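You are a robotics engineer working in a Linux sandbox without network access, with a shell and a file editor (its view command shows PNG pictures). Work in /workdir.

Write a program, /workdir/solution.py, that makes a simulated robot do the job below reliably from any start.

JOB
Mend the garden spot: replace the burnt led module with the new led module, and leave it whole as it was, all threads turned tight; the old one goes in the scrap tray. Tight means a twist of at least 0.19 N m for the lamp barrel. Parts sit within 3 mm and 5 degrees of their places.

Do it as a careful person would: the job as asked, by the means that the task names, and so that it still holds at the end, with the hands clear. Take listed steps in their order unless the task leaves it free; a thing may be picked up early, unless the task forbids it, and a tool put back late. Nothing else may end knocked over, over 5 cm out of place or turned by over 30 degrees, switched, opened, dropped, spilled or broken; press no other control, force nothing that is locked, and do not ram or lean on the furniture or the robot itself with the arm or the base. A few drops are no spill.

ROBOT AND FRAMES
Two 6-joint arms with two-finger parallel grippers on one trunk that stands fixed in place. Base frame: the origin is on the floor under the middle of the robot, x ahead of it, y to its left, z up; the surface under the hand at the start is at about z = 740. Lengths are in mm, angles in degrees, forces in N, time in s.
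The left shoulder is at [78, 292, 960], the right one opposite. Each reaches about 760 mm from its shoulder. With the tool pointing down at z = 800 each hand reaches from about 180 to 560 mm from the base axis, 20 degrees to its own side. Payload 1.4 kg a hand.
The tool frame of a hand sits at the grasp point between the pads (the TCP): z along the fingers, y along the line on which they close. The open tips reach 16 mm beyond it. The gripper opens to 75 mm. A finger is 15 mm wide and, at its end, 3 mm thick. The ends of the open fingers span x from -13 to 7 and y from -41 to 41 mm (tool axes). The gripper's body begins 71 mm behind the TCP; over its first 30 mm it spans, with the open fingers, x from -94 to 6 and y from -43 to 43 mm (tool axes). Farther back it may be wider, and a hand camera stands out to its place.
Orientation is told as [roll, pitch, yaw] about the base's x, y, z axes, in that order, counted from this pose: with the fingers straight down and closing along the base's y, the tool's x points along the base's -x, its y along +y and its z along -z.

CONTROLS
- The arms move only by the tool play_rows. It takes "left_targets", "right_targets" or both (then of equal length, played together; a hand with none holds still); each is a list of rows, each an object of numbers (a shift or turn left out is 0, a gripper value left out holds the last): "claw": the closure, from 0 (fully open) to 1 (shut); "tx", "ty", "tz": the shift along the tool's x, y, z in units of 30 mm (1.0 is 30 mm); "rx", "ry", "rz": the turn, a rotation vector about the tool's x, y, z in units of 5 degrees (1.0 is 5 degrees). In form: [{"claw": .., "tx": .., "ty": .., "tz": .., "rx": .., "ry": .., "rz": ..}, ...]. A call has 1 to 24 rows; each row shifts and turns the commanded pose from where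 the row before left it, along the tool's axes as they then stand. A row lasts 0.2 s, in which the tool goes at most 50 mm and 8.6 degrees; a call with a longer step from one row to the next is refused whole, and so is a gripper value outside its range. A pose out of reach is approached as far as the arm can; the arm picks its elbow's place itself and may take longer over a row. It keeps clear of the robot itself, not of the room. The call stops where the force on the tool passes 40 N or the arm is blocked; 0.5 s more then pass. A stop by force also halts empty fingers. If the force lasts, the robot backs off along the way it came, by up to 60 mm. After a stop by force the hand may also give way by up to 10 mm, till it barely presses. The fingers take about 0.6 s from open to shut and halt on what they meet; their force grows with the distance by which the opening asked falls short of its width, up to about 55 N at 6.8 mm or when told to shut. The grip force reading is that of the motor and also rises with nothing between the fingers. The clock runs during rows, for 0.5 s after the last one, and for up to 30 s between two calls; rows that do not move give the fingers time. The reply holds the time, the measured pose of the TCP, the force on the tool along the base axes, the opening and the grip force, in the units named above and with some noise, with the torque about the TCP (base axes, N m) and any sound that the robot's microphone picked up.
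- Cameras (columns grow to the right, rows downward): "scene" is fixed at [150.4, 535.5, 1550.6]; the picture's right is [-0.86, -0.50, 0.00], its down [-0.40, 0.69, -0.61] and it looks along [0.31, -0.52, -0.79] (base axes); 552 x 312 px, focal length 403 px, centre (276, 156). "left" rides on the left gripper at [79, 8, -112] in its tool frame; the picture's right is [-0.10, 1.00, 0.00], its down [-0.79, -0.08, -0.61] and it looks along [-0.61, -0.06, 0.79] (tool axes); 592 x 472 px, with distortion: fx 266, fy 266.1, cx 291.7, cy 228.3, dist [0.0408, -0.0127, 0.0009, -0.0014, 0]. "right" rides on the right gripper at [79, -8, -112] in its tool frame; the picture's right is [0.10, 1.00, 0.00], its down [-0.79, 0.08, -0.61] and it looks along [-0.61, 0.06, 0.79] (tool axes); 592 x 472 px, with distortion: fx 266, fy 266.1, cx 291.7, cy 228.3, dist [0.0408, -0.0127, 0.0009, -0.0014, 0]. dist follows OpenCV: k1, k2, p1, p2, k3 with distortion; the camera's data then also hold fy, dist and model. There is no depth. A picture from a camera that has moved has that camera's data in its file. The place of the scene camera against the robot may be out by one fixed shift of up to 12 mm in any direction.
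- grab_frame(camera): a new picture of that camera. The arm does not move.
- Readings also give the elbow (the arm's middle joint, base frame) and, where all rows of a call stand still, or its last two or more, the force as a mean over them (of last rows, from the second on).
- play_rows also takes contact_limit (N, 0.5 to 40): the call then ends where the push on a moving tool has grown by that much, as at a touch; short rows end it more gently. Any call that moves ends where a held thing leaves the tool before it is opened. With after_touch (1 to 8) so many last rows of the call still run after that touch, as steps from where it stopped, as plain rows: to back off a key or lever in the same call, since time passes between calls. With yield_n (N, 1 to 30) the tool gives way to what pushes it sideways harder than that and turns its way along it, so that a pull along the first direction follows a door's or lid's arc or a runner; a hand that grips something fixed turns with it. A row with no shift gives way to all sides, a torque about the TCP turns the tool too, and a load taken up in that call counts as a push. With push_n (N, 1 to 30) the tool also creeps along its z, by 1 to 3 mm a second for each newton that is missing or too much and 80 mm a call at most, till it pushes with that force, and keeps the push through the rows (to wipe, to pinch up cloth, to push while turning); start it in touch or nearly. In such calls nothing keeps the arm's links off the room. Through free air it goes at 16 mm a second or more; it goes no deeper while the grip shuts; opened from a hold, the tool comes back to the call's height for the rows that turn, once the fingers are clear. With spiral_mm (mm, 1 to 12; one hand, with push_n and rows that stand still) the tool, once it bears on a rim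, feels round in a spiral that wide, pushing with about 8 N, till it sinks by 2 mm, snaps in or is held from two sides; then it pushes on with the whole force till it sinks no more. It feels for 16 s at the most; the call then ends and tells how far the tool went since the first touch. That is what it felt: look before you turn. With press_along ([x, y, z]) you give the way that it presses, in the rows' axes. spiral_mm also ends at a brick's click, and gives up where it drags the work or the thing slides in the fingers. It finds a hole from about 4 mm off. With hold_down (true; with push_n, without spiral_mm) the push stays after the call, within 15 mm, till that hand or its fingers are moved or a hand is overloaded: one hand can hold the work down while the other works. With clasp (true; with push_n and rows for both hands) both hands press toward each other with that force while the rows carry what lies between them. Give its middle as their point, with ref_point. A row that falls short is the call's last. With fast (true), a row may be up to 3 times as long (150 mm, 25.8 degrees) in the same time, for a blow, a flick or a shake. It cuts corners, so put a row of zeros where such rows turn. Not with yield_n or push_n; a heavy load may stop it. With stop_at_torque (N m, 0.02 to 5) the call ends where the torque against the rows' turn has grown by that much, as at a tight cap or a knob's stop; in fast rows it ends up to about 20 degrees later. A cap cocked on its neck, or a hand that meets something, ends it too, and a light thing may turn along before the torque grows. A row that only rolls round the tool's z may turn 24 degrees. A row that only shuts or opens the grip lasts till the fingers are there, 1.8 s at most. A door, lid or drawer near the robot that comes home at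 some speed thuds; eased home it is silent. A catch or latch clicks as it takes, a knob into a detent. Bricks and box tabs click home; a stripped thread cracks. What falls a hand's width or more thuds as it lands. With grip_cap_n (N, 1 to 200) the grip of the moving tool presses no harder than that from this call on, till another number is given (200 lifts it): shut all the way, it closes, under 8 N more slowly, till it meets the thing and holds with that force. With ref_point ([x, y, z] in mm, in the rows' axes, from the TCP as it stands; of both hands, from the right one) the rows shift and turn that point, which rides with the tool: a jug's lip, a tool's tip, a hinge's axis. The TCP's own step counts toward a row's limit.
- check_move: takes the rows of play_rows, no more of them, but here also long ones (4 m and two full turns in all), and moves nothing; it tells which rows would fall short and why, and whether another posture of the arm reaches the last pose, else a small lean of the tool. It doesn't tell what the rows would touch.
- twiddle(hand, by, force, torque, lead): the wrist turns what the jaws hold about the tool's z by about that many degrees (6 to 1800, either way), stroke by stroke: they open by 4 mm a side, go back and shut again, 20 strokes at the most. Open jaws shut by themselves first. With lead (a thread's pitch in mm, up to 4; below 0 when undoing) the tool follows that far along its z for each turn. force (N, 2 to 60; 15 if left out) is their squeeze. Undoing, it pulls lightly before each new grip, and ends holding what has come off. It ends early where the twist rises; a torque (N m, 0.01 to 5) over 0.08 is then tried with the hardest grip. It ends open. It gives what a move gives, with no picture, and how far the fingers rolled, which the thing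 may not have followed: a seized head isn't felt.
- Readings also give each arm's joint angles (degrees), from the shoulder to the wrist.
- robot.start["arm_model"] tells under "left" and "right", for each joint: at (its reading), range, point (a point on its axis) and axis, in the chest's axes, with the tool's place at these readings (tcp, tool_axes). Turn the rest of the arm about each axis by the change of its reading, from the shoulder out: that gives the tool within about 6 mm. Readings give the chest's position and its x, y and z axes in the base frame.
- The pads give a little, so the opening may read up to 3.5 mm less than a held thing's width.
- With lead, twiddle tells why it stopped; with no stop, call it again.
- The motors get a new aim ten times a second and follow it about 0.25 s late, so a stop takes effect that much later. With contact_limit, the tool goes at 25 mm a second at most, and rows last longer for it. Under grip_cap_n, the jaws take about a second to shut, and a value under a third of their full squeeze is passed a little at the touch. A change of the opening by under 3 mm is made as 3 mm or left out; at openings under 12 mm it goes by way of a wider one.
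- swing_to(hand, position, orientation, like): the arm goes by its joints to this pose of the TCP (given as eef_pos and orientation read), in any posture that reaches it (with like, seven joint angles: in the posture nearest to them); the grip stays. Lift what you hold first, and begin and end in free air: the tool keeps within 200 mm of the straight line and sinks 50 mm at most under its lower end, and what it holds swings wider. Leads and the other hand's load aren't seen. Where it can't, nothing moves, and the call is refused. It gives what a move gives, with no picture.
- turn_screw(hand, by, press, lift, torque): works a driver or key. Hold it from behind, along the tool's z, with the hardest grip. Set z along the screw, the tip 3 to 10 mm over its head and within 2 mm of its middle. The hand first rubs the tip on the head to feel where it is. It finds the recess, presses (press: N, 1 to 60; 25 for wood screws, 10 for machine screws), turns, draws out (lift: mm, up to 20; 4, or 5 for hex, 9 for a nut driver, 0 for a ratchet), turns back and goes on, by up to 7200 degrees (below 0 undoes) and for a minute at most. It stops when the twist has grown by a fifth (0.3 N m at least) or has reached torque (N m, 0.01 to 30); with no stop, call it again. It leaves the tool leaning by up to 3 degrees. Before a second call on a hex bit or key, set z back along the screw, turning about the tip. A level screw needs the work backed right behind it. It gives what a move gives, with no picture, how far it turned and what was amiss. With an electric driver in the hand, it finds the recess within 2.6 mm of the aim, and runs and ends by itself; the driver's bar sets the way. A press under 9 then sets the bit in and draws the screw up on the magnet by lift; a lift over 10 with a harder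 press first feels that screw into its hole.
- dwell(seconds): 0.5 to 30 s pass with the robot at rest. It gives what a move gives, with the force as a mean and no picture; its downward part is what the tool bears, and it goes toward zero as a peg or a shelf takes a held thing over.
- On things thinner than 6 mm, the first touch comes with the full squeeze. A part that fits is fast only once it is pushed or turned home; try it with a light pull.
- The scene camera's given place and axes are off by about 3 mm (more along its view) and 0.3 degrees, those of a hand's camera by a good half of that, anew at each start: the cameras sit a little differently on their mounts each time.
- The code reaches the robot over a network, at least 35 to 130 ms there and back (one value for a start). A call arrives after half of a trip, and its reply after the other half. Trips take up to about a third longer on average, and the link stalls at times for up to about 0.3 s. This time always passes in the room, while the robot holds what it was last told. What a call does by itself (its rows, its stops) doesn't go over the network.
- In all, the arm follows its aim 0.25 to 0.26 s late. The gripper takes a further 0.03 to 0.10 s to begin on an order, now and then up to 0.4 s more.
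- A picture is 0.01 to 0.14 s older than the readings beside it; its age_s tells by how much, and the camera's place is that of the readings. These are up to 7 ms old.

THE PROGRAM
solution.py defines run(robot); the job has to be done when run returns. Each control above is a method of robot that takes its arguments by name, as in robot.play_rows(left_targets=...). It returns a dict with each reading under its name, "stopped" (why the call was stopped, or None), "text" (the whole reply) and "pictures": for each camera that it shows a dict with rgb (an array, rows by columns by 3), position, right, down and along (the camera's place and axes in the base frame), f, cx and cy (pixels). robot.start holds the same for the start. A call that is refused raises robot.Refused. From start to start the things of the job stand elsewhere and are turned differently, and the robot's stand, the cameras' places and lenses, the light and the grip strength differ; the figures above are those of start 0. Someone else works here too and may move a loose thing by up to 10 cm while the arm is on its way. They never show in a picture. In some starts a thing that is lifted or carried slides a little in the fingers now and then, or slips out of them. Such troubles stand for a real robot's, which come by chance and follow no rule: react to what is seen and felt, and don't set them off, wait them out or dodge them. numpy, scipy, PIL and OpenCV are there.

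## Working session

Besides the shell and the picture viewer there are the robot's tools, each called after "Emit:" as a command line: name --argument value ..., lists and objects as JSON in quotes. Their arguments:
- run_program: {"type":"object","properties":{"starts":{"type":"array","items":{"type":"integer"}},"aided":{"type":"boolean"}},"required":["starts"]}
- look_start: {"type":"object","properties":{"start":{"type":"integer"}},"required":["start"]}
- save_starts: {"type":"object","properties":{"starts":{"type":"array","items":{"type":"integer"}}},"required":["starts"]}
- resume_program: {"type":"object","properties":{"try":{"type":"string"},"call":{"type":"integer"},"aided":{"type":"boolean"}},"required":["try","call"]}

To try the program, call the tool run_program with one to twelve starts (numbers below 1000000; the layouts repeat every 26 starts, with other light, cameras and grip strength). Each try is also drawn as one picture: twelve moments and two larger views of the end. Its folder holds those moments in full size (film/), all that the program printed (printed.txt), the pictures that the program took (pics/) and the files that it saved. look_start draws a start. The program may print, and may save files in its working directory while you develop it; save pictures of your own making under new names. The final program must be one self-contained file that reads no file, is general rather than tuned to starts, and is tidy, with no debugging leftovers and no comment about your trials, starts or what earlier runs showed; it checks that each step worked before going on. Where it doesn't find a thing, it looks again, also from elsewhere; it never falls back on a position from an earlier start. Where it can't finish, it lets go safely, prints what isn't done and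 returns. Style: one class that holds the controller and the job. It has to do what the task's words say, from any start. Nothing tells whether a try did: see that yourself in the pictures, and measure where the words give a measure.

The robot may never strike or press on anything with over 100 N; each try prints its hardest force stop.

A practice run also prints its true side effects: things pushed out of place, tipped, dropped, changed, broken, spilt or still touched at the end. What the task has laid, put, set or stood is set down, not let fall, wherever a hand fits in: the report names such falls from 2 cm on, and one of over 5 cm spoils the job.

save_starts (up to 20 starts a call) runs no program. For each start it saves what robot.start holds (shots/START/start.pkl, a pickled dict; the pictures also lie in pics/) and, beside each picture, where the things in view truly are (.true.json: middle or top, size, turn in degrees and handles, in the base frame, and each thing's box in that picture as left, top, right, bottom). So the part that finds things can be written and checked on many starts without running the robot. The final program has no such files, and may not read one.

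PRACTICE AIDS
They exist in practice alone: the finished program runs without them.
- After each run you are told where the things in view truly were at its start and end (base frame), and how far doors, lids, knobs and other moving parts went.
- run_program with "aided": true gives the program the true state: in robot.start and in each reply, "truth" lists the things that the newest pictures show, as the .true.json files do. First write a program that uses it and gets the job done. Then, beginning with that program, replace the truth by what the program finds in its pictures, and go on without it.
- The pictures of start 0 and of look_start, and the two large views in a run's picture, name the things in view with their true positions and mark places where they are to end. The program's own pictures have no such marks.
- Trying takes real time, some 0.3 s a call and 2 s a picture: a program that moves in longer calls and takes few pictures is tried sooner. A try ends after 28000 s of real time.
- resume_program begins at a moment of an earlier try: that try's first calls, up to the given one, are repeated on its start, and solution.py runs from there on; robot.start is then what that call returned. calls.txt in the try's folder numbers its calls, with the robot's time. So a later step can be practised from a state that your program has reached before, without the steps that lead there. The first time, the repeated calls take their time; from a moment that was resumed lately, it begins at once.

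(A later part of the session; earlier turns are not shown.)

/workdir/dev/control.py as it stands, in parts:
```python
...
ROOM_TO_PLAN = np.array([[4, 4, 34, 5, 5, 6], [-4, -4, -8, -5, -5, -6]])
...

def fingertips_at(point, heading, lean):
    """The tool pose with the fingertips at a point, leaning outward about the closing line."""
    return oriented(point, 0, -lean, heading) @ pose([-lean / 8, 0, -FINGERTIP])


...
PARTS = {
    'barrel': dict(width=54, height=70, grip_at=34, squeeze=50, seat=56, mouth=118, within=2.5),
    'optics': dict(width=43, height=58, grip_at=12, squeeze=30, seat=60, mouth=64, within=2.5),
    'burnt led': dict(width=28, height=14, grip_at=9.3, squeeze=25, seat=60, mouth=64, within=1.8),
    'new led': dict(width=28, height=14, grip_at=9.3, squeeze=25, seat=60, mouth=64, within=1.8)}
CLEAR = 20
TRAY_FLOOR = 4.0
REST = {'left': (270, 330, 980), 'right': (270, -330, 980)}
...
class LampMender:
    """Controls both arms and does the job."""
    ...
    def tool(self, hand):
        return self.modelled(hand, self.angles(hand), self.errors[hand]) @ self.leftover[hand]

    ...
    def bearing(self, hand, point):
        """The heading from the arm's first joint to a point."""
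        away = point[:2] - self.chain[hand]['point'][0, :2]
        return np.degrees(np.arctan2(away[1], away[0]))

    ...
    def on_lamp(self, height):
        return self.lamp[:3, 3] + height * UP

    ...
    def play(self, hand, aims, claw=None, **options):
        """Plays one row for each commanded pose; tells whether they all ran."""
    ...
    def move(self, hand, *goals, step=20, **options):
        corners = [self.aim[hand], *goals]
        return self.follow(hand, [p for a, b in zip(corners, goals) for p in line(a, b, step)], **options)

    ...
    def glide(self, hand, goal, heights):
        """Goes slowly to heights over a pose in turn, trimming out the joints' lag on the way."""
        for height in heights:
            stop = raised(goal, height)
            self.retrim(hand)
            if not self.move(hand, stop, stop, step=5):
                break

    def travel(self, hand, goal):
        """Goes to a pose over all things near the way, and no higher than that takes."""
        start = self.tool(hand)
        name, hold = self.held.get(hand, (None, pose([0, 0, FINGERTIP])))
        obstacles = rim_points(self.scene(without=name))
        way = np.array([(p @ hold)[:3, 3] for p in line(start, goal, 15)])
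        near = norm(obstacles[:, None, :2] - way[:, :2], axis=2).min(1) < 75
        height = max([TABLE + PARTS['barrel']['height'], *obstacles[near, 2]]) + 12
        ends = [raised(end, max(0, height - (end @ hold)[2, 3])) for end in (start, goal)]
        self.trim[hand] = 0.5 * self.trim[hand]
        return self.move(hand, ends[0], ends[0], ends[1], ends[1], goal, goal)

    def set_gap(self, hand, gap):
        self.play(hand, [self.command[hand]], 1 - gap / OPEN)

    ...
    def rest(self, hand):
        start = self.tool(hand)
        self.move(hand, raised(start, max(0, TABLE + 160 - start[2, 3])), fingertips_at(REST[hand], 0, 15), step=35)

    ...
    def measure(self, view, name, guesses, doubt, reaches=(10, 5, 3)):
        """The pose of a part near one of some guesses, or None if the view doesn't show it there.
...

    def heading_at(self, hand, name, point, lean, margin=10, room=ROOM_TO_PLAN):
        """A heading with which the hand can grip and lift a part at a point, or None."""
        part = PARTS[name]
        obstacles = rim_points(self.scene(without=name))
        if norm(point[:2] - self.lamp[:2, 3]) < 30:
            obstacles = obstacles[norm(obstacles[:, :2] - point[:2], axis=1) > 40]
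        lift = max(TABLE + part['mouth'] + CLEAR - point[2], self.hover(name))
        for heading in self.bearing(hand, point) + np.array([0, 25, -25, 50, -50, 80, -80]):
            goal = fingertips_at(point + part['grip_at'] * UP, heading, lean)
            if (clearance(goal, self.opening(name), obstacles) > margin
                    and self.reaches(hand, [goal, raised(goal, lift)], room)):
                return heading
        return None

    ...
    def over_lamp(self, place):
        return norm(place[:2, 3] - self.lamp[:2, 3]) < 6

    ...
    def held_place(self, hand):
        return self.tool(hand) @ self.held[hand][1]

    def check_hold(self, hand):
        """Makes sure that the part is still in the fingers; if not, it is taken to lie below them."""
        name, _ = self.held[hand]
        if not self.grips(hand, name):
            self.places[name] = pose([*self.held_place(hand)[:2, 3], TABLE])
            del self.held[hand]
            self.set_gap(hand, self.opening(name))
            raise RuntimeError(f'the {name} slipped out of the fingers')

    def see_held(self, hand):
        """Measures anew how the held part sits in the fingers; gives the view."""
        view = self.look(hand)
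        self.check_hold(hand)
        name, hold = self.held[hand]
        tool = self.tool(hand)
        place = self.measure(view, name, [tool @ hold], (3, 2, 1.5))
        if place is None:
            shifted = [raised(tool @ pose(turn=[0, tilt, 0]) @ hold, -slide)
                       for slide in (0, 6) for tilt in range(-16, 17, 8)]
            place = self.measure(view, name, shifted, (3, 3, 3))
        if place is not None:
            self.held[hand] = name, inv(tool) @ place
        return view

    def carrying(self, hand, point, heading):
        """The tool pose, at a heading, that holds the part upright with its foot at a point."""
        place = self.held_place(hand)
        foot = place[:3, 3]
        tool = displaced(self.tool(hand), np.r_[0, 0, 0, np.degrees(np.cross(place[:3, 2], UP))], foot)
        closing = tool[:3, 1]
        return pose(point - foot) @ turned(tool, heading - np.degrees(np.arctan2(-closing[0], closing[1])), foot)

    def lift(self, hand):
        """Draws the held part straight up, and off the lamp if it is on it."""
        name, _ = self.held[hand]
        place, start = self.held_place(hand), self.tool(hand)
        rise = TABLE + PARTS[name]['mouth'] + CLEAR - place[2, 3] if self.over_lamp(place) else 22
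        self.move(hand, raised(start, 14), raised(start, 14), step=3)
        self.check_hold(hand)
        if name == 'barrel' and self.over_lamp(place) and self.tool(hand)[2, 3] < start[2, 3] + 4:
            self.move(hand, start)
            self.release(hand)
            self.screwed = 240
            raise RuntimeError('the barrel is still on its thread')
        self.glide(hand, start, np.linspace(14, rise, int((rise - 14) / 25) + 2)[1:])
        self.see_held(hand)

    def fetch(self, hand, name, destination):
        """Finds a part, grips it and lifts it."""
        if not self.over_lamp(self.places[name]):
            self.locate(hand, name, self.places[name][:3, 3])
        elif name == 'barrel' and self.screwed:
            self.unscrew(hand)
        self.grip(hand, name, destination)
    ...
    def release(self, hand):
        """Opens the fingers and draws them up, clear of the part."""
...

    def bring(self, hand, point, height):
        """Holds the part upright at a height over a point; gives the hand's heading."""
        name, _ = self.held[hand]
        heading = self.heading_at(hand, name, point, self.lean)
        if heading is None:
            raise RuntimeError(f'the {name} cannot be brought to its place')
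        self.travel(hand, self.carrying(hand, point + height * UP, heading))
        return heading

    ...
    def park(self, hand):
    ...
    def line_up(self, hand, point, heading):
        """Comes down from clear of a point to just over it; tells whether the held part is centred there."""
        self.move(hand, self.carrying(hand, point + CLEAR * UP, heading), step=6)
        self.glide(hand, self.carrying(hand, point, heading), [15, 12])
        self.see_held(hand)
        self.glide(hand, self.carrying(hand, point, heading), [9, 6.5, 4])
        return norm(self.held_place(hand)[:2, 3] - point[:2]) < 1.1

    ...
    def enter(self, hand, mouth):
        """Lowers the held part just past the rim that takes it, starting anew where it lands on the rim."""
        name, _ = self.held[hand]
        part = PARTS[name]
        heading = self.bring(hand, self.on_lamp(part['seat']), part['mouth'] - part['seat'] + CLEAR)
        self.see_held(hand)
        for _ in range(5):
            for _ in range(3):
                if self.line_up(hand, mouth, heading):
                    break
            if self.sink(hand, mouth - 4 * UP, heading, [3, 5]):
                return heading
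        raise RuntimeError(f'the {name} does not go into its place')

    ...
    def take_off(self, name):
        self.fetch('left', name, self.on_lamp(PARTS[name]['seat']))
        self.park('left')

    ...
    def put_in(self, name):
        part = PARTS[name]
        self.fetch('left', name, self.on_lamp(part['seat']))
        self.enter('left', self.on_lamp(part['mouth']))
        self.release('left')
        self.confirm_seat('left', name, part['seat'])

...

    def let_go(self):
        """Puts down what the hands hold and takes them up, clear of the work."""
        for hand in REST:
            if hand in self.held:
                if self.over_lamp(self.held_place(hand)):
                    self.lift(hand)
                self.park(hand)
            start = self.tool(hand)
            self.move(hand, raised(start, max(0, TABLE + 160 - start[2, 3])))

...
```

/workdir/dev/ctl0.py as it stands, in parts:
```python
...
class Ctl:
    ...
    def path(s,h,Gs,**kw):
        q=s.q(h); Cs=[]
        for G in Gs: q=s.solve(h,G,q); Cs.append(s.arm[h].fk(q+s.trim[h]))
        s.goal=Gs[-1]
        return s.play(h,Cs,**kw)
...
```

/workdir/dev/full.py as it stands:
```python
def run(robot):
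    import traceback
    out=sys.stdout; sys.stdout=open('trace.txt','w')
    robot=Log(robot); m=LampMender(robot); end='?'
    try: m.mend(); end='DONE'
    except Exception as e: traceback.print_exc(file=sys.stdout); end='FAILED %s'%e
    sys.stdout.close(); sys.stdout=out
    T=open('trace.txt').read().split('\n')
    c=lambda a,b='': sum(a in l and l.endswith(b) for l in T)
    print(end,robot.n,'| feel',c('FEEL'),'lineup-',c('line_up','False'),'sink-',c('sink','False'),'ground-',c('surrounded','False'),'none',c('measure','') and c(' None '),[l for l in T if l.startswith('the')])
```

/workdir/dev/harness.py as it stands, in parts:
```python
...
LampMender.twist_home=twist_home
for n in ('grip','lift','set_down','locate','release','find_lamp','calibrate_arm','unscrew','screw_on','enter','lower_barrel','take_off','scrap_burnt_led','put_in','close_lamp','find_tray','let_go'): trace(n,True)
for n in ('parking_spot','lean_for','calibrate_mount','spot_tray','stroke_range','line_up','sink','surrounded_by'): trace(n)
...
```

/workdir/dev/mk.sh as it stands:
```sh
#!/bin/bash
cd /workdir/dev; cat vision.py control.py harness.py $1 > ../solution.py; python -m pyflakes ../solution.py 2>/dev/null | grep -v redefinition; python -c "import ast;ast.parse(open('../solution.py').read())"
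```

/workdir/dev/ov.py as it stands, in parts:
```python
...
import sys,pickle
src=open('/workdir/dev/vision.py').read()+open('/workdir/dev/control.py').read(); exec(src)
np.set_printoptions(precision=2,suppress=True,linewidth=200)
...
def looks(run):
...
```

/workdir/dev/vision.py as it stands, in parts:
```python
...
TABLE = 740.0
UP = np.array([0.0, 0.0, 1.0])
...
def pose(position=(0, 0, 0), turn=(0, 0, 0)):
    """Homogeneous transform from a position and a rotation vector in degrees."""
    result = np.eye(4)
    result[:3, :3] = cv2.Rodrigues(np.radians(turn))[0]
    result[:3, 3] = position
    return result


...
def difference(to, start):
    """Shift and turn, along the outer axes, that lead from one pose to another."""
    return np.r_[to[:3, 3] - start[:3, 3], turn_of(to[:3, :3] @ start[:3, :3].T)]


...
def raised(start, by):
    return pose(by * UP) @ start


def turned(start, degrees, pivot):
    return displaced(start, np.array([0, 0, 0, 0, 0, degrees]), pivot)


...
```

View /workdir/pics/z.png

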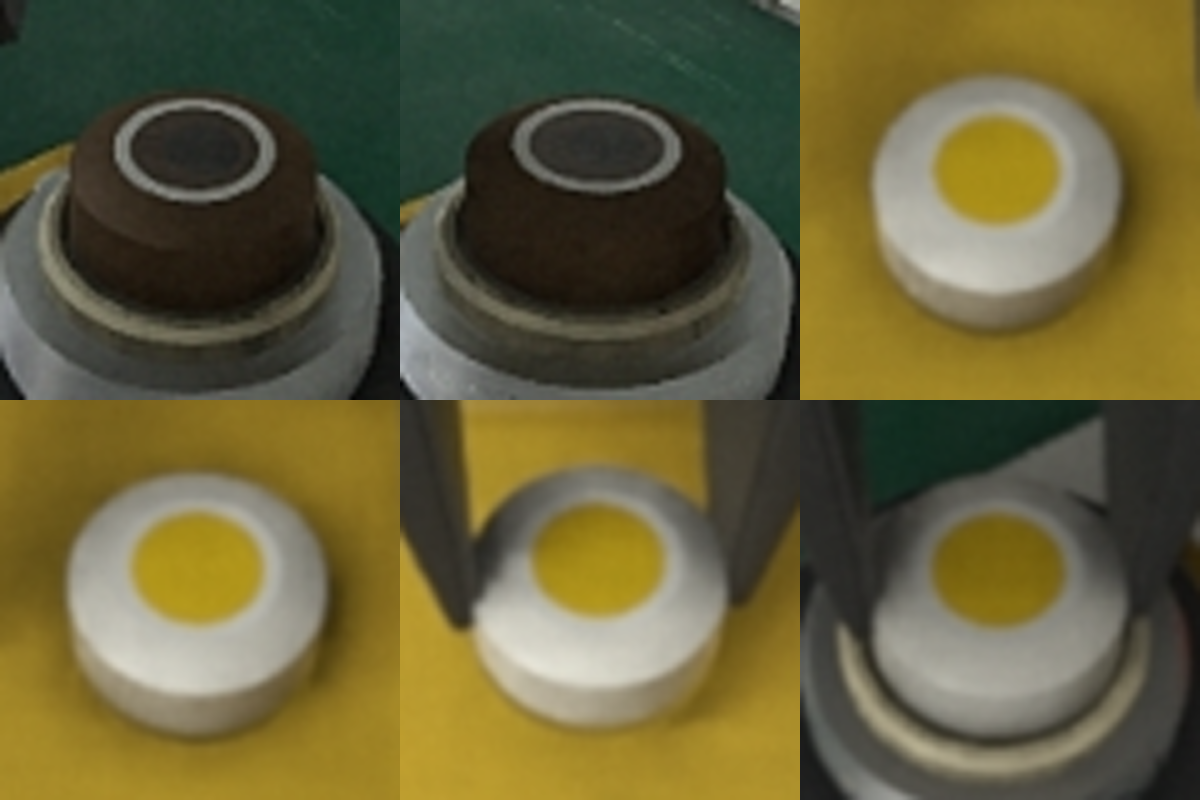

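```bash
cd /workdir/dev; cp control.py control_v3.py; python - <<'E'
s=open('control.py').read()
def rep(a,b):
    global s
    assert s.count(a)==1,(s.count(a),a)
    s=s.replace(a,b)
rep("CLEAR = 20\n","CLEAR = 30\n")
rep("""        height = max([TABLE + PARTS['barrel']['height'], *obstacles[near, 2]]) + 12
""","""        height = max([TABLE + PARTS['barrel']['height'] + 12, *obstacles[near, 2] + (CLEAR if name else 12)])
""")
rep("""        place = self.measure(view, name, [tool @ hold], (3, 2, 1.5))
        if place is None:
            shifted = [raised(tool @ pose(turn=[0, tilt, 0]) @ hold, -slide)
                       for slide in (0, 6) for tilt in range(-16, 17, 8)]
            place = self.measure(view, name, shifted, (3, 3, 3))
        if place is not None:
            self.held[hand] = name, inv(tool) @ place
        return view
""","""        slides = np.arange(0, min(CLEAR, PARTS[name]['height'] - PARTS[name]['grip_at']), 7)
        for tilts, doubt in [([0], (3, 2, 1.5)), ([0, -8, 8, -16, 16], (3, 3, 3))]:
            guesses = [raised(tool @ pose(turn=[0, tilt, 0]) @ hold, -slide) for slide in slides for tilt in tilts]
            place = self.measure(view, name, guesses, doubt)
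            if place is not None:
                self.held[hand] = name, inv(tool) @ place
                break
        return view
""")
rep("""        self.move(hand, self.carrying(hand, point + CLEAR * UP, heading), step=6)
""","""        self.move(hand, self.carrying(hand, point + 20 * UP, heading), step=6)
""")
i=s.index("    def let_go(self):")
s=s[:i]+'''    def start_over(self):
        """Puts aside what the hands hold and takes them up, clear of the work."""
        for hand in REST:
            if hand in self.held:
                if self.over_lamp(self.held_place(hand)):
                    self.lift(hand)
                self.park(hand)
            start = self.tool(hand)
            self.move(hand, raised(start, max(0, TABLE + 160 - start[2, 3])))

    def attempt(self, *actions):
        """Does some actions in turn; tells whether all their checks held."""
        try:
            for action in actions:
                action()
        except (RuntimeError, self.robot.Refused) as trouble:
            print(f'Trouble: {trouble}.')
            return False
        return True

    def withdraw(self):
        """Lets go of anything still held where it first finds support, and takes both hands away."""
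        for hand in REST:
            if hand in self.held:
                below = raised(self.tool(hand), TABLE - 5 - self.held_place(hand)[2, 3])
                self.move(hand, below, step=5, contact_limit=8)
                self.release(hand)
            self.rest(hand)

    def mend(self):
        """Does the steps in order, beginning one anew if a check of it fails."""
        steps = [('find the lamp, the scrap tray and the new led', self.survey),
                 ('take the barrel off', lambda: self.take_off('barrel')),
                 ('take the optics off', lambda: self.take_off('optics')),
                 ('lay the burnt led in the scrap tray', self.scrap_burnt_led),
                 ('put the new led in', lambda: self.put_in('new led')),
                 ('put the optics back', lambda: self.put_in('optics')),
                 ('screw the barrel on tight', self.close_lamp)]
        for number, (_, step) in enumerate(steps):
            if not (self.attempt(step) or any(self.attempt(self.start_over, step) for _ in range(4))):
                print('Not done: ' + '; '.join(words for words, _ in steps[number:]) + '.')
                self.attempt(self.start_over)
                break
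        else:
            print('The lamp is mended.')
        self.attempt(self.withdraw)


def run(robot):
    LampMender(robot).mend()
'''
open('control.py','w').write(s)
h=open('harness.py').read()
h=h.replace("'find_tray','let_go')","'find_tray','start_over','withdraw')")
open('harness.py','w').write(h)
f=open('full.py').read()
f=f.replace("try: m.mend(); end='DONE'","try: m.mend(); end='ENDED'").replace("[l for l in T if l.startswith('the')]","[l for l in T if l.startswith(('Trouble','Not done','The lamp'))]")
open('full.py','w').write(f)
E
cat > final.sh <<'E'
#!/bin/bash
cd /workdir/dev; cat vision.py control.py > ../solution.py; python -m pyflakes ../solution.py; awk 'length>120{print FILENAME": "FNR" too long"}' ../solution.py; wc -l ../solution.py
E
chmod +x final.sh; ./final.sh
cat > t1.py <<'E'
# offline: does the many-guess held measure agree with the single guess?
exec(open('/workdir/dev/ov.py').read().split("if __name__")[0])
import glob,os,time
for d in sorted(glob.glob('/workdir/runs/%s*'%sys.argv[1])):
    K=looks(os.path.basename(d)); out=[]; t0=time.time(); c=0
    for n,k in K.items():
        if k['hand'] not in k['held']: continue
        name,hold=k['held'][k['hand']]
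        m=LampMender.__new__(LampMender); m.lamp=k['lamp']; m.places=k['places']; m.held={}
        g=k['tool']@hold
        a=m.measure(k['view'],name,[g],(3,2,1.5))
        slides=np.arange(0,min(CLEAR,PARTS[name]['height']-PARTS[name]['grip_at']),7)
        b=m.measure(k['view'],name,[raised(g,-s) for s in slides],(3,2,1.5)); c+=1
        if (a is None)!=(b is None) or (a is not None and norm(difference(a,b))>0.7): out.append((n,name,None if a is None else difference(a,g).round(1),None if b is None else difference(b,g).round(1)))
    print(os.path.basename(d),c,'%.1fs'%(time.time()-t0)); [print('   ',*o) for o in out]
E
python t1.py 029
```

```text
1177 ../solution.py
029_start19 25 4.1s
    106 barrel None [ -0.5  -1.3 -16.6  -0.7  -0.   -0. ]
    109 barrel None [  0.   -1.4 -16.3  -0.5  -0.3  -0. ]
029_start20 24 4.0s
029_start21 24 4.2s
029_start22 26 4.4s
029_start23 24 4.6s
029_start25 24 4.4s
029_start29 24 4.5s
029_start40 25 4.7s
029_start43 26 5.9s
029_start44 24 5.1s
029_start52 26 5.6s
029_start58 24 4.8s
python3.13: No module named pyflakes
```

```bash
cd /workdir/dev; ./mk.sh full.py
```

```text
(no output)
```

Emit:
run_program --starts '[100,101,102,103,104,105,106,107,108,109,110,111]' --aided true

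```text
start 100: the program ran to its end; ended at 668 s after 413 calls; force stops 0; side effects: none; picture: runs/030_start100/film.png
truly, at the start (base frame, mm): led module middle [317.0, 331.0, 751.0], turned -108.0 degrees; daylight lens middle [360.0, 43.0, 842.0], turned -90.0 degrees; honeycomb louvre middle [360.0, 43.0, 852.0], turned -90.0 degrees; lamp barrel middle [360.0, 43.0, 827.0], turned -90.0 degrees; scrap tray top [327.0, -254.0, 744.0], turned -112.0 degrees; spares tray middle [317.0, 331.0, 747.0], turned -108.0 degrees; scrap tray middle [327.0, -254.0, 754.0], turned -112.0 degrees; leaflet middle [607.0, 132.0, 873.0], turned -92.0 degrees
truly, at the end (base frame, mm): daylight lens middle [360.0, 44.0, 842.0], turned -89.0 degrees; honeycomb louvre middle [360.0, 44.0, 852.0], turned -89.0 degrees; lamp barrel middle [360.0, 43.0, 827.0], turned -22.0 degrees; burnt led module middle [331.0, -255.0, 751.0], turned -157.0 degrees; scrap tray top [327.0, -254.0, 744.0], turned -112.0 degrees; scrap tray middle [327.0, -254.0, 754.0], turned -112.0 degrees; spares tray middle [317.0, 331.0, 747.0], turned -108.0 degrees; leaflet middle [607.0, 132.0, 873.0], turned -92.0 degrees
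ENDED 413 | feel 0 lineup- 3 sink- 0 ground- 0 none 1 ['The lamp is mended.']

start 101: the program ran to its end; ended at 641 s after 407 calls; force stops 0; side effects: none; picture: runs/030_start101/film.png
truly, at the start (base frame, mm): led module middle [421.0, 216.0, 751.0], turned -77.0 degrees; honeycomb louvre middle [460.0, -7.0, 852.0], turned -90.0 degrees; lamp barrel middle [460.0, -7.0, 827.0], turned -90.0 degrees; scrap tray top [520.0, -318.0, 744.0], turned -121.0 degrees; spares tray middle [421.0, 216.0, 747.0], turned -77.0 degrees; scrap tray middle [520.0, -318.0, 754.0], turned -121.0 degrees
truly, at the end (base frame, mm): daylight lens middle [461.0, -6.0, 842.0], turned -90.0 degrees; honeycomb louvre middle [461.0, -6.0, 852.0], turned -90.0 degrees; lamp barrel middle [460.0, -7.0, 827.0], turned -65.0 degrees; burnt led module middle [523.0, -318.0, 751.0], turned -130.0 degrees; scrap tray top [520.0, -318.0, 744.0], turned -121.0 degrees; spares tray middle [421.0, 216.0, 747.0], turned -77.0 degrees; scrap tray middle [520.0, -318.0, 754.0], turned -121.0 degrees
ENDED 407 | feel 0 lineup- 1 sink- 0 ground- 0 none 1 ['The lamp is mended.']

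start 102: the program ran to its end; ended at 680 s after 419 calls; force stops 0; side effects: none; picture: runs/030_start102/film.png
truly, at the start (base frame, mm): led module middle [387.0, 317.0, 751.0], turned -112.0 degrees; daylight lens middle [410.0, 43.0, 842.0], turned -90.0 degrees; honeycomb louvre middle [410.0, 43.0, 852.0], turned -90.0 degrees; lamp barrel middle [410.0, 43.0, 827.0], turned -90.0 degrees; scrap tray top [404.0, -143.0, 744.0], turned -83.0 degrees; spares tray middle [387.0, 317.0, 747.0], turned -112.0 degrees; scrap tray middle [404.0, -143.0, 754.0], turned -83.0 degrees; leaflet middle [665.0, 10.0, 873.0], turned -90.0 degrees
truly, at the end (base frame, mm): daylight lens middle [411.0, 43.0, 842.0], turned -95.0 degrees; honeycomb louvre middle [411.0, 43.0, 852.0], turned -94.0 degrees; lamp barrel middle [410.0, 43.0, 827.0], turned -147.0 degrees; burnt led module middle [407.0, -143.0, 751.0], turned -110.0 degrees; scrap tray top [404.0, -143.0, 744.0], turned -83.0 degrees; spares tray middle [387.0, 317.0, 747.0], turned -112.0 degrees; scrap tray middle [404.0, -143.0, 754.0], turned -83.0 degrees
ENDED 419 | feel 0 lineup- 2 sink- 0 ground- 0 none 1 ['The lamp is mended.']

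start 103: the program ran to its end; ended at 632 s after 391 calls; force stops 0; side effects: none; picture: runs/030_start103/film.png
truly, at the start (base frame, mm): led module middle [499.0, 301.0, 751.0], turned -101.0 degrees; honeycomb louvre middle [410.0, -7.0, 852.0], turned -90.0 degrees; lamp barrel middle [410.0, -7.0, 827.0], turned -90.0 degrees; scrap tray top [438.0, -341.0, 744.0], turned -66.0 degrees; scrap tray middle [438.0, -341.0, 754.0], turned -66.0 degrees; spares tray middle [499.0, 301.0, 747.0], turned -101.0 degrees; leaflet middle [652.0, -6.0, 873.0], turned -88.0 degrees
truly, at the end (base frame, mm): daylight lens middle [411.0, -7.0, 842.0], turned -89.0 degrees; honeycomb louvre middle [410.0, -7.0, 852.0], turned -89.0 degrees; lamp barrel middle [410.0, -7.0, 827.0], turned -46.0 degrees; burnt led module middle [441.0, -343.0, 751.0], turned -137.0 degrees; scrap tray top [438.0, -341.0, 744.0], turned -66.0 degrees; scrap tray middle [438.0, -341.0, 754.0], turned -66.0 degrees; spares tray middle [499.0, 301.0, 747.0], turned -101.0 degrees
ENDED 391 | feel 0 lineup- 2 sink- 0 ground- 0 none 1 ['The lamp is mended.']

start 104: the program ran to its end; ended at 630 s after 383 calls; force stops 0; side effects: none; picture: runs/030_start104/film.png
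truly, at the start (base frame, mm): led module middle [516.0, 367.0, 751.0], turned -92.0 degrees; daylight lens middle [510.0, 93.0, 842.0], turned -90.0 degrees; honeycomb louvre middle [510.0, 93.0, 852.0], turned -90.0 degrees; lamp barrel middle [510.0, 93.0, 827.0], turned -90.0 degrees; scrap tray top [457.0, -204.0, 744.0], turned -96.0 degrees; spares tray middle [516.0, 367.0, 747.0], turned -92.0 degrees; scrap tray middle [457.0, -204.0, 754.0], turned -96.0 degrees
truly, at the end (base frame, mm): daylight lens middle [510.0, 94.0, 842.0], turned -90.0 degrees; honeycomb louvre middle [509.0, 94.0, 852.0], turned -90.0 degrees; lamp barrel middle [510.0, 93.0, 827.0], turned -45.0 degrees; burnt led module middle [462.0, -205.0, 751.0], turned -118.0 degrees; scrap tray top [457.0, -204.0, 744.0], turned -96.0 degrees; scrap tray middle [457.0, -204.0, 754.0], turned -96.0 degrees; spares tray middle [516.0, 367.0, 747.0], turned -92.0 degrees
ENDED 383 | feel 0 lineup- 0 sink- 0 ground- 0 none 5 ['The lamp is mended.']

start 105: the program ran to its end; ended at 630 s after 382 calls; force stops 0; side effects: none; picture: runs/030_start105/film.png
truly, at the start (base frame, mm): led module middle [379.0, 380.0, 751.0], turned -58.0 degrees; daylight lens middle [360.0, 93.0, 842.0], turned -90.0 degrees; honeycomb louvre middle [360.0, 93.0, 852.0], turned -90.0 degrees; lamp barrel middle [360.0, 93.0, 827.0], turned -90.0 degrees; scrap tray top [400.0, -119.0, 744.0], turned -89.0 degrees; scrap tray middle [400.0, -119.0, 754.0], turned -89.0 degrees; spares tray middle [379.0, 380.0, 747.0], turned -58.0 degrees; leaflet middle [593.0, 124.0, 873.0], turned -89.0 degrees
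truly, at the end (base frame, mm): daylight lens middle [361.0, 93.0, 842.0], turned -92.0 degrees; honeycomb louvre middle [361.0, 92.0, 852.0], turned -101.0 degrees; lamp barrel middle [360.0, 93.0, 827.0], turned -124.0 degrees; burnt led module middle [404.0, -118.0, 751.0], turned -118.0 degrees; scrap tray top [400.0, -119.0, 744.0], turned -89.0 degrees; spares tray middle [379.0, 380.0, 747.0], turned -58.0 degrees; scrap tray middle [400.0, -119.0, 754.0], turned -89.0 degrees; leaflet middle [593.0, 124.0, 873.0], turned -89.0 degrees
ENDED 382 | feel 0 lineup- 0 sink- 0 ground- 0 none 1 ['The lamp is mended.']

start 106: the program ran to its end; ended at 631 s after 386 calls; force stops 0; side effects: none; picture: runs/030_start106/film.png
truly, at the start (base frame, mm): led module middle [497.0, 335.0, 751.0], turned -51.0 degrees; daylight lens middle [460.0, 43.0, 842.0], turned -90.0 degrees; honeycomb louvre middle [460.0, 43.0, 852.0], turned -90.0 degrees; lamp barrel middle [460.0, 43.0, 827.0], turned -90.0 degrees; scrap tray top [473.0, -274.0, 744.0], turned -116.0 degrees; spares tray middle [497.0, 335.0, 747.0], turned -51.0 degrees; scrap tray middle [473.0, -274.0, 754.0], turned -116.0 degrees
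truly, at the end (base frame, mm): daylight lens middle [461.0, 43.0, 842.0], turned -91.0 degrees; honeycomb louvre middle [460.0, 43.0, 852.0], turned -91.0 degrees; lamp barrel middle [460.0, 43.0, 827.0], turned -63.0 degrees; burnt led module middle [474.0, -276.0, 751.0], turned -128.0 degrees; scrap tray top [473.0, -274.0, 744.0], turned -116.0 degrees; scrap tray middle [473.0, -274.0, 754.0], turned -116.0 degrees; spares tray middle [497.0, 335.0, 747.0], turned -51.0 degrees
ENDED 386 | feel 0 lineup- 1 sink- 0 ground- 0 none 1 ['The lamp is mended.']

start 107: the program ran to its end; ended at 639 s after 405 calls; force stops 0; side effects: none; picture: runs/030_start107/film.png
truly, at the start (base frame, mm): led module middle [443.0, 356.0, 751.0], turned -121.0 degrees; honeycomb louvre middle [410.0, 93.0, 852.0], turned -90.0 degrees; lamp barrel middle [410.0, 93.0, 827.0], turned -90.0 degrees; scrap tray top [380.0, -136.0, 744.0], turned -79.0 degrees; scrap tray middle [380.0, -136.0, 754.0], turned -79.0 degrees; spares tray middle [443.0, 356.0, 747.0], turned -121.0 degrees; leaflet middle [655.0, 68.0, 873.0], turned -93.0 degrees
truly, at the end (base frame, mm): daylight lens middle [410.0, 94.0, 842.0], turned -89.0 degrees; honeycomb louvre middle [410.0, 94.0, 852.0], turned -90.0 degrees; lamp barrel middle [410.0, 93.0, 827.0], turned -49.0 degrees; burnt led module middle [386.0, -139.0, 751.0], turned -111.0 degrees; scrap tray top [380.0, -136.0, 744.0], turned -79.0 degrees; spares tray middle [443.0, 356.0, 747.0], turned -121.0 degrees; scrap tray middle [380.0, -136.0, 754.0], turned -79.0 degrees
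ENDED 405 | feel 0 lineup- 2 sink- 1 ground- 0 none 7 ['The lamp is mended.']

start 108: the program ran to its end; ended at 610 s after 383 calls; force stops 0; side effects: none; picture: runs/030_start108/film.png
truly, at the start (base frame, mm): led module middle [341.0, 381.0, 751.0], turned -104.0 degrees; honeycomb louvre middle [410.0, 93.0, 852.0], turned -90.0 degrees; lamp barrel middle [410.0, 93.0, 827.0], turned -90.0 degrees; scrap tray top [525.0, -193.0, 744.0], turned -104.0 degrees; spares tray middle [341.0, 381.0, 747.0], turned -104.0 degrees; scrap tray middle [525.0, -193.0, 754.0], turned -104.0 degrees; leaflet middle [656.0, 177.0, 873.0], turned -92.0 degrees
truly, at the end (base frame, mm): daylight lens middle [409.0, 94.0, 842.0], turned -90.0 degrees; honeycomb louvre middle [409.0, 94.0, 852.0], turned -89.0 degrees; lamp barrel middle [410.0, 93.0, 827.0], turned -47.0 degrees; burnt led module middle [526.0, -193.0, 751.0], turned -126.0 degrees; scrap tray top [525.0, -193.0, 744.0], turned -104.0 degrees; spares tray middle [341.0, 381.0, 747.0], turned -104.0 degrees; scrap tray middle [525.0, -193.0, 754.0], turned -104.0 degrees
ENDED 383 | feel 0 lineup- 0 sink- 0 ground- 0 none 1 ['The lamp is mended.']

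start 109: the program ran to its end; ended at 640 s after 396 calls; force stops 0; side effects: none; picture: runs/030_start109/film.png
truly, at the start (base frame, mm): led module middle [386.0, 300.0, 751.0], turned -59.0 degrees; daylight lens middle [360.0, 93.0, 842.0], turned -90.0 degrees; honeycomb louvre middle [360.0, 93.0, 852.0], turned -90.0 degrees; lamp barrel middle [360.0, 93.0, 827.0], turned -90.0 degrees; scrap tray top [297.0, -177.0, 744.0], turned -56.0 degrees; scrap tray middle [297.0, -177.0, 754.0], turned -56.0 degrees; spares tray middle [386.0, 300.0, 747.0], turned -59.0 degrees; leaflet middle [608.0, 76.0, 873.0], turned -88.0 degrees
truly, at the end (base frame, mm): daylight lens middle [359.0, 93.0, 842.0], turned -89.0 degrees; honeycomb louvre middle [359.0, 94.0, 852.0], turned -89.0 degrees; lamp barrel middle [360.0, 93.0, 827.0], turned -50.0 degrees; burnt led module middle [302.0, -177.0, 751.0], turned -116.0 degrees; scrap tray top [297.0, -177.0, 744.0], turned -56.0 degrees; spares tray middle [386.0, 300.0, 747.0], turned -59.0 degrees; scrap tray middle [297.0, -177.0, 754.0], turned -56.0 degrees
ENDED 396 | feel 0 lineup- 1 sink- 0 ground- 0 none 1 ['The lamp is mended.']

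start 110: the program ran to its end; ended at 608 s after 381 calls; force stops 0; side effects: none; picture: runs/030_start110/film.png
truly, at the start (base frame, mm): led module middle [340.0, 171.0, 751.0], turned -54.0 degrees; honeycomb louvre middle [360.0, -7.0, 852.0], turned -90.0 degrees; lamp barrel middle [360.0, -7.0, 827.0], turned -90.0 degrees; scrap tray top [331.0, -324.0, 744.0], turned -122.0 degrees; spares tray middle [340.0, 171.0, 747.0], turned -54.0 degrees; scrap tray middle [331.0, -324.0, 754.0], turned -122.0 degrees; leaflet middle [604.0, -27.0, 873.0], turned -93.0 degrees
truly, at the end (base frame, mm): daylight lens middle [361.0, -6.0, 842.0], turned -65.0 degrees; honeycomb louvre middle [361.0, -6.0, 852.0], turned -65.0 degrees; lamp barrel middle [360.0, -7.0, 827.0], turned -29.0 degrees; burnt led module middle [334.0, -326.0, 751.0], turned -141.0 degrees; scrap tray top [331.0, -324.0, 744.0], turned -122.0 degrees; scrap tray middle [331.0, -324.0, 754.0], turned -122.0 degrees; spares tray middle [340.0, 171.0, 747.0], turned -54.0 degrees
ENDED 381 | feel 0 lineup- 0 sink- 0 ground- 0 none 3 ['The lamp is mended.']

start 111: the program ran to its end; ended at 620 s after 397 calls; force stops 0; side effects: none; picture: runs/030_start111/film.png
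truly, at the start (base frame, mm): led module middle [299.0, 307.0, 751.0], turned -122.0 degrees; daylight lens middle [360.0, -7.0, 842.0], turned -90.0 degrees; honeycomb louvre middle [360.0, -7.0, 852.0], turned -90.0 degrees; lamp barrel middle [360.0, -7.0, 827.0], turned -90.0 degrees; scrap tray top [309.0, -331.0, 744.0], turned -74.0 degrees; scrap tray middle [309.0, -331.0, 754.0], turned -74.0 degrees; spares tray middle [299.0, 307.0, 747.0], turned -122.0 degrees; leaflet middle [595.0, 24.0, 873.0], turned -88.0 degrees
truly, at the end (base frame, mm): daylight lens middle [360.0, -6.0, 842.0], turned -90.0 degrees; honeycomb louvre middle [360.0, -6.0, 852.0], turned -89.0 degrees; lamp barrel middle [360.0, -7.0, 827.0], turned -49.0 degrees; burnt led module middle [315.0, -335.0, 751.0], turned -139.0 degrees; scrap tray top [309.0, -331.0, 744.0], turned -74.0 degrees; scrap tray middle [309.0, -331.0, 754.0], turned -74.0 degrees; spares tray middle [299.0, 307.0, 747.0], turned -122.0 degrees
ENDED 397 | feel 0 lineup- 0 sink- 0 ground- 0 none 7 ['The lamp is mended.']
```

```bash
cd /workdir/dev; python g3.py 030 | grep -B1 '#' | cut -c1-150; for s in 100 104 107 110 111; do echo == $s; grep -n -E "^> | None |False" ../runs/030_start$s/trace.txt | grep -B1 -E " None |False" | grep -v "^--" | cut -c1-170; done
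```

```text
030_start101
   #112 left lamp barrel [10.   4.3 14.7] -> [24.1  4.3 42. ]  (#111) z=831
== 100
30:> locate (left,new led,[410.06 299.99 744.  ]) t=81 #54
32:   measure new led None 1 0.02 [ 0.7 -2.4  0.   0.   0.   0. ]
292:> enter (left,[351.67  31.43 858.4 ]) t=474 #306
307:   line_up (left,[351.67  31.43 858.4 ],-17.71) -> False
319:   line_up (left,[351.67  31.43 858.4 ],-17.71) -> False
331:   line_up (left,[351.67  31.43 858.4 ],-17.71) -> False
== 104
18:> locate (left,new led,[410.06 299.89 744.  ]) t=55 #36
20:   measure new led None 7 0.15 [-6.9 -4.1 -0.1  0.  -0.   0. ]
137:> set_down (right,[ 439.28 -217.04  744.  ],red) t=301 #171
140:   measure burnt led None 21 0.41 [-2.2 -0.6 -1.5  0.1 -0.4  0. ]
141:   measure burnt led None 34 0.44 [  2.    0.9  -0.6   4.  -15.9  -0. ]
149:   measure burnt led None 22 0.46 [-0.1  0.   0.1  0.1 -0.1  0. ]
150:   measure burnt led None 27 0.49 [ 2.1  0.6 -0.2  1.4 -5.2 -0. ]
== 107
18:> locate (left,new led,[409.9 300.1 744. ]) t=55 #39
20:   measure new led None 8 0.17 [ 5.2  5.1  0.1 -0.   0.  -0. ]
21:   measure new led None 15 0.88 [-1.5 -0.8  0.2 -0.  -0.  -0. ]
22:   measure new led None 13 0.32 [-0.7 -2.4 -0.  -0.  -0.   0. ]
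23:   measure new led None 5 0.25 [-2.  -0.7  0.  -0.   0.  -0. ]
24:   measure new led None 9 0.26 [ 0.3  1.3 -0.2 -0.   0.   0. ]
25:   measure new led None 13 0.3 [-0.5  1.6 -0.1  0.  -0.   0. ]
27:   measure new led None 8 0.2 [-0.2 11.6  0.  -0.  -0.  -0. ]
145:> set_down (right,[ 380.59 -133.57  744.  ],red) t=304 #180
159:   sink (right,[ 380.59 -133.57  744.  ],27.41,(5)) -> False
193:> enter (left,[419.07  99.12 804.  ]) t=356 #223
208:   line_up (left,[419.07  99.12 804.  ],-29.23) -> False
303:> enter (left,[420.26  99.92 858.8 ]) t=461 #309
318:   line_up (left,[420.26  99.92 858.8 ],50.77) -> False
== 110
24:> locate (left,new led,[410.16 299.99 744.  ]) t=65 #45
26:   measure new led None 4 0.09 [-2.3 -1.9 -0.   0.  -0.  -0. ]
64:> lift (left) t=212 #115
72:   measure barrel None 94 0.58 [ 0.  -0.3  0.7 -0.2 -0.1  0. ]
268:> locate (left,barrel,[261.3   51.56 739.35]) t=420 #277
270:   measure barrel None 11 0.09 [ 8.3  2.8  0.3  0.   0.1 -0. ]
== 111
22:> locate (left,new led,[410.26 299.99 744.  ]) t=59 #42
24:   measure new led None 3 0.06 [10.2  4.3  0.2 -0.   0.  -0. ]
25:   measure new led None 9 0.26 [ 3.3 -3.5 -0.2  0.1 -0.   0. ]
26:   measure new led None 12 0.24 [-1.4 -0.7  0.   0.   0.  -0. ]
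27:   measure new led None 9 0.23 [ 3.3 -0.8  0.1 -0.   0.  -0. ]
28:   measure new led None 4 0.22 [ 2.5 -0.6  0.1 -0.   0.  -0. ]
29:   measure new led None 11 0.26 [-0.8  1.2  0.   0.  -0.  -0. ]
31:   measure new led None 2 0.05 [-2.6 -7.6 -0.   0.  -0.   0. ]
```

```bash
cd /workdir/dev; grep -n -A32 "^> lift (left)" ../runs/030_start101/trace.txt | sed -n 1,36p | cut -c1-190; echo; sed -n 60,76p ../runs/030_start110/trace.txt | cut -c1-190; sed -n 266,280p ../runs/030_start110/trace.txt | cut -c1-190
```

```text
58:> lift (left) t=207 #110
59-      truth barrel[461, -7, 840] t1 y-50|
60-      truth louvre[460, -6, 852] t0 y-90| barrel[460, -7, 831] t0 y-50|
61-      truth louvre[460, -7, 852] t0 y-90| barrel[460, -7, 851] t0 y-50|
62-      truth barrel[459, -6, 872] t0 y-50|
63-      truth louvre[461, -8, 852] t0 y-91| barrel[460, -7, 894] t1 y-50|
64-   glide [34. 53. 73. 92.] [ 0.2 -0.   1.8 -0.3 -0.   0. ]
65-      truth barrel[460, -7, 895] t1 y-50|
66-   look #117 left 139 0.95  at [ -1.2   0.9 198.6]/24.9 surprise [-0.2  0.3 -0.8  0.2  0.4  0.2] F [-0.6, 0.7, -2.2] gap 52.6
67-   measure barrel [  0.1   0.1 119.9]/0.3 133 0.85 [  0.6   0.1 -29.1   0.   -0.6  -0. ]
68-   parking_spot (left,barrel) -> [356.  40. 740.]
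69-> set_down (left,[356.  40. 740.],green) t=217 #117
70-      truth barrel[357, 46, 815] t0 y-53|
71-      truth barrel[358, 46, 815] t0 y-53|
72-   look #120 left 105 0.88  at [-102.4   52.5  117.1]/24.3 surprise [ 2.7 -0.5 -0.4  0.2 -0.4  0.2] F [-0.4, 0.6, 0.1] gap 52.6
73-   measure barrel [-101.2   52.3   37.9]/0.6 149 0.93 [ 0.2 -0.2 -0.4  0.   0.1  0. ]
74-   surrounded_by ({},green,[356.  40. 740.],39.00) -> True
75-      truth barrel[357, 47, 798] t0 y-53|
76-      truth barrel[358, 47, 787] t0 y-53|
77-   glide [20 10] [-1.2  0.   0.6  0.3 -0.1  0.5]
78-      truth barrel[358, 47, 775] t0 y-53|
79-      #123 play_rows [] stopped in row 6 (left hand): the force on the tool changed by as much as was asked; the c
80-   look #125 left 152 0.94  at [-102.2   54.5   78. ]/25.1 surprise [-0.6  0.   0.6 -0.4  0.1 -0.3] F [-3.3, 2.2, 1.1] gap 52.6
81-   measure barrel [-101.4   53.7   -0.9]/0.4 147 0.9 [-0.6  0.8  0.2  0.5  0.5 -0. ]
82-   sink (left,[356.  40. 740.],-41.28,(5)) -> True
83-> release (left) t=229 #125
84-      truth barrel[357, 47, 775] t0 y-53|
85-   set_down (left,[356.  40. 740.],green) -> True
86-SAVED c127.pkl at 127
87-> take_off (optics) t=233 #127
88-> grip (left,optics,[454.89 -14.04 800.  ]) t=233 #127
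89-   lean_for (left,optics,[454.89 -14.04 800.  ],[454.89 -14.04 800.  ]) -> 20
90-   look #131 left 272 0.95  at [ -6.2  -2.9 149.5]/21.1 surprise [-1.6 -1.1  0.3 -0.3 -0.1 -0.1] F [-2.2, 1.3, -1.2] gap 64.7
--
96:> lift (left) t=250 #141
97-      truth louvre[462, -8, 860] t0 y-91| lens[462, -8, 849] t0 y-90| reflector[462, -8, 826] t0 y-90|

   glide [16 11] [-0.2 -0.2  2.1 -0.1 -0.2 -0.6]
   look #109 left 278 0.97  at [  0.2   0.2 120. ]/5.3 surprise [ 1.  -0.2  0.9 -0.1 -0.1  0.1] F [1.3, 1.2, 0.0] gap 75.1
   glide [7 3 0] [ 0.2 -0.2 -1.2  0.2 -0.1  0. ]
   look #114 left 291 0.96  at [  0.1   0.3 104.8]/5.0 surprise [ 0.4 -0.1  0.  -0.  -0.   0. ] F [-1.4, 2.8, 0.1] gap 75.1
> lift (left) t=212 #115
      truth barrel[361, -8, 839] t0 y-48|
      truth barrel[360, -7, 861] t0 y-48|
      truth barrel[360, -7, 883] t0 y-48|
      truth barrel[359, -6, 902] t0 y-48|
      truth barrel[359, -7, 924] t0 y-48|
   glide [33. 53. 72. 92.] [ 0.7 -0.6  1.  -0.2 -0.3  0.1]
   look #122 left 228 0.94  at [ -0.3   0.5 196.9]/5.0 surprise [-1.6  0.5 -1.3  0.1  0.4 -0.1] F [-0.2, 0.3, -2.7] gap 52.9
   measure barrel None 94 0.58 [ 0.  -0.3  0.7 -0.2 -0.1  0. ]
   measure barrel [ -0.3   0.4 148. ]/1.2 102 0.62 [-0.  -0.2  0.3  1.   0.5  0. ]
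   parking_spot (left,barrel) -> [260.  52. 740.]
> set_down (left,[260.  52. 740.],green) t=221 #122
      truth barrel[256, 52, 818] t1 y-29|
SAVED c277.pkl at 277
> close_lamp () t=420 #277
> locate (left,barrel,[261.3   51.56 739.35]) t=420 #277
   look #280 left 174 0.96  at [-110.2   75.5  127.8]/0.7 surprise [ 0.1 -0.8 -0.3 -0.3  0.1 -0. ] F [-0.1, 0.6, 0.1] gap 65.3
   measure barrel None 11 0.09 [ 8.3  2.8  0.3  0.   0.1 -0. ]
   measure barrel [-117.5  119.2   -1.4]/0.2 95 0.95 [ 2.  -0.1 -3.4 -0.2  0.1  0. ]
> grip (left,barrel,[363.14 -11.3  796.  ]) t=425 #280
   lean_for (left,barrel,[245.67 107.88 738.62],[363.14 -11.3  796.  ]) -> 10
   look #284 left 217 0.92  at [-117.4  124.2   97.9]/9.3 surprise [-0.4 -0.9 -0.3  0.1  0.1 -0.6] F [0.7, -2.3, -0.1] gap 75.1
   measure barrel [-116.5  118.4   -2.1]/0.1 137 0.97 [ 0.9 -0.8 -0.7  0.1 -0.  -0. ]
   glide [16 11] [ 1.1  1.   0.8 -0.2 -0.  -0. ]
   look #288 left 129 0.87  at [-115.5  121.3   62.6]/9.6 surprise [1.1 0.8 2.9 0.2 0.6 0.2] F [0.1, -0.1, 0.7] gap 75.1
   measure barrel [-117.4  118.9    0.5]/0.7 163 0.94 [-0.9  0.5  2.7  0.3  0.6 -0. ]
   glide [7 3 0] [ 0.1 -0.8  0.1  0.  -0.1 -0.1]
   look #293 left 101 0.85  at [-117.5  119.7   52.4]/9.4 surprise [0.9 0.5 1.8 0.4 0.6 0.3] F [-0.7, 1.1, 1.1] gap 75.1
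```

```bash
cd /workdir/dev; python - <<'E'
s=open('control.py').read()
def rep(a,b):
    global s
    assert s.count(a)==1,(s.count(a),a)
    s=s.replace(a,b)
rep('''def fingertips_at(point''','''def heading_of(place):
    """How far a tool or a part is turned about the vertical."""
    return np.degrees(np.arctan2(-place[0, 1], place[1, 1]))


def fingertips_at(point''')
rep("""            if place is not None:
                self.places[name] = place
                return
        raise RuntimeError(f'the {name} was not found')""","""            if place is not None:
                self.places[name] = turned(place, heading_of(self.places.get(name, place)), place[:3, 3])
                return
        raise RuntimeError(f'the {name} was not found')""")
rep('''    def heading_at(self, hand, name, point, lean, margin=10, room=ROOM_TO_PLAN):
        """A heading with which the hand can grip and lift a part at a point, or None."""''',
'''    def heading_at(self, hand, name, point, lean, margin=10, room=ROOM_TO_PLAN, wishes=()):
        """A heading, if possible a wished one, with which the hand can grip and lift a part at a point."""''')
rep("""        for heading in self.bearing(hand, point) + np.array([0, 25, -25, 50, -50, 80, -80]):""",
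"""        for heading in [*wishes, *self.bearing(hand, point) + np.array([0, 25, -25, 50, -50, 80, -80])]:""")
rep("""        closing = tool[:3, 1]
        return pose(point - foot) @ turned(tool, heading - np.degrees(np.arctan2(-closing[0], closing[1])), foot)
""","""        return pose(point - foot) @ turned(tool, heading - heading_of(tool), foot)
""")
rep('''        """Holds the part upright at a height over a point; gives the hand's heading."""
        name, _ = self.held[hand]
        heading = self.heading_at(hand, name, point, self.lean)
''','''        """Holds the part upright at a height over a point, the optics turned as they were; gives the heading."""
        name, _ = self.held[hand]
        as_before = heading_of(self.tool(hand)) + heading_of(self.lamp) - heading_of(self.held_place(hand))
        heading = self.heading_at(hand, name, point, self.lean, wishes=[as_before] if name == 'optics' else ())
''')
rep('''        """Measures anew how the held part sits in the fingers; gives the view."""''','''        """Measures anew how the held part sits in the fingers; gives the view, noting if it showed the part."""''')
rep("np.arange(0, min(CLEAR, PARTS[name]['height'] - PARTS[name]['grip_at']), 7)","np.arange(0, PARTS[name]['height'] - PARTS[name]['grip_at'], 7)")
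rep("""                self.held[hand] = name, inv(tool) @ place
                break
        return view
""","""                self.held[hand] = name, inv(tool) @ place
                break
        return dict(view, shows_part=place is not None)
""")
rep("""        name, _ = self.held[hand]
        place, start = self.held_place(hand), self.tool(hand)
""","""        name, hold = self.held[hand]
        place, start = self.held_place(hand), self.tool(hand)
""")
rep("""        self.glide(hand, start, np.linspace(14, rise, int((rise - 14) / 25) + 2)[1:])
        self.see_held(hand)
""","""        self.glide(hand, start, np.linspace(14, rise, int((rise - 14) / 25) + 2)[1:])
        shown = self.see_held(hand)['shows_part']
        slide = (self.tool(hand) @ hold - self.held_place(hand))[2, 3]
        if name == 'optics' and (slide > 18 or not shown):
            self.move(hand, start, step=3, contact_limit=8)
            self.release(hand)
            self.places[name] = place
            raise RuntimeError('the fingers do not hold all of the optics')
""")
open('control.py','w').write(s)
E
grep -n "def release" -A10 control.py
```

```text
557:    def release(self, hand):
558-        """Opens the fingers and draws them up, clear of the part."""
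559-        name, _ = self.held[hand]
560-        self.places[name] = self.held_place(hand)
561-        del self.held[hand]
562-        start = self.tool(hand)
563-        self.set_gap(hand, self.opening(name))
564-        self.move(hand, raised(start, self.hover(name) + 10), step=10)
565-
566-    def parking_spot(self, hand, name):
567-        """A free place on the table near the lamp at which the hand can put a part down."""
```

```bash
cd /workdir/dev; python - <<'E'
s=open('control.py').read()
def rep(a,b):
    global s
    assert s.count(a)==1,(s.count(a),a)
    s=s.replace(a,b)
rep('''    def bring(self, hand, point, height):
        """Holds the part upright at a height over a point, the optics turned as they were; gives the heading."""
        name, _ = self.held[hand]
        as_before = heading_of(self.tool(hand)) + heading_of(self.lamp) - heading_of(self.held_place(hand))
        heading = self.heading_at(hand, name, point, self.lean, wishes=[as_before] if name == 'optics' else ())
''','''    def bring(self, hand, point, height, wishes=()):
        """Holds the part upright at a height over a point; gives the hand's heading."""
        name, _ = self.held[hand]
        heading = self.heading_at(hand, name, point, self.lean, wishes=wishes)
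''')
rep("""        heading = self.bring(hand, self.on_lamp(part['seat']), part['mouth'] - part['seat'] + CLEAR)
""","""        as_before = heading_of(self.tool(hand)) + heading_of(self.lamp) - heading_of(self.held_place(hand))
        heading = self.bring(hand, self.on_lamp(part['seat']), part['mouth'] - part['seat'] + CLEAR,
                             [as_before] if name == 'optics' else [])
""")
open('control.py','w').write(s)
E
cat > inj.py <<'E'
# tests of the recovery: the fingers are eased open for a moment during a lift
INJECT={'optics':[(14,15),None,(14,14)],'burnt led':[(14,8)],'new led':[(14,8)],'barrel':[None,(14,18)]}
_glide2=LampMender.glide
def glide(self,hand,goal,heights,*a,**k):
    if hand in self.held and sys._getframe(1).f_code.co_name=='lift':
        name=self.held[hand][0]; todo=INJECT[name].pop(0) if INJECT[name] else None
        if todo:
            print('INJECT',name,todo)
            self.set_gap(hand,PARTS[name]['width']+4)
            self.move(hand,raised(goal,sum(todo)))
            self.play(hand,[self.command[hand]]*2,1.0,grip_cap_n=PARTS[name]['squeeze'])
            heights=[h for h in heights if h>sum(todo)] or [sum(todo)+4]
    return _glide2(self,hand,goal,heights,*a,**k)
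LampMender.glide=glide
E
cat inj.py full.py > fullinj.py; ./mk.sh fullinj.py
```

```text
(no output)
```

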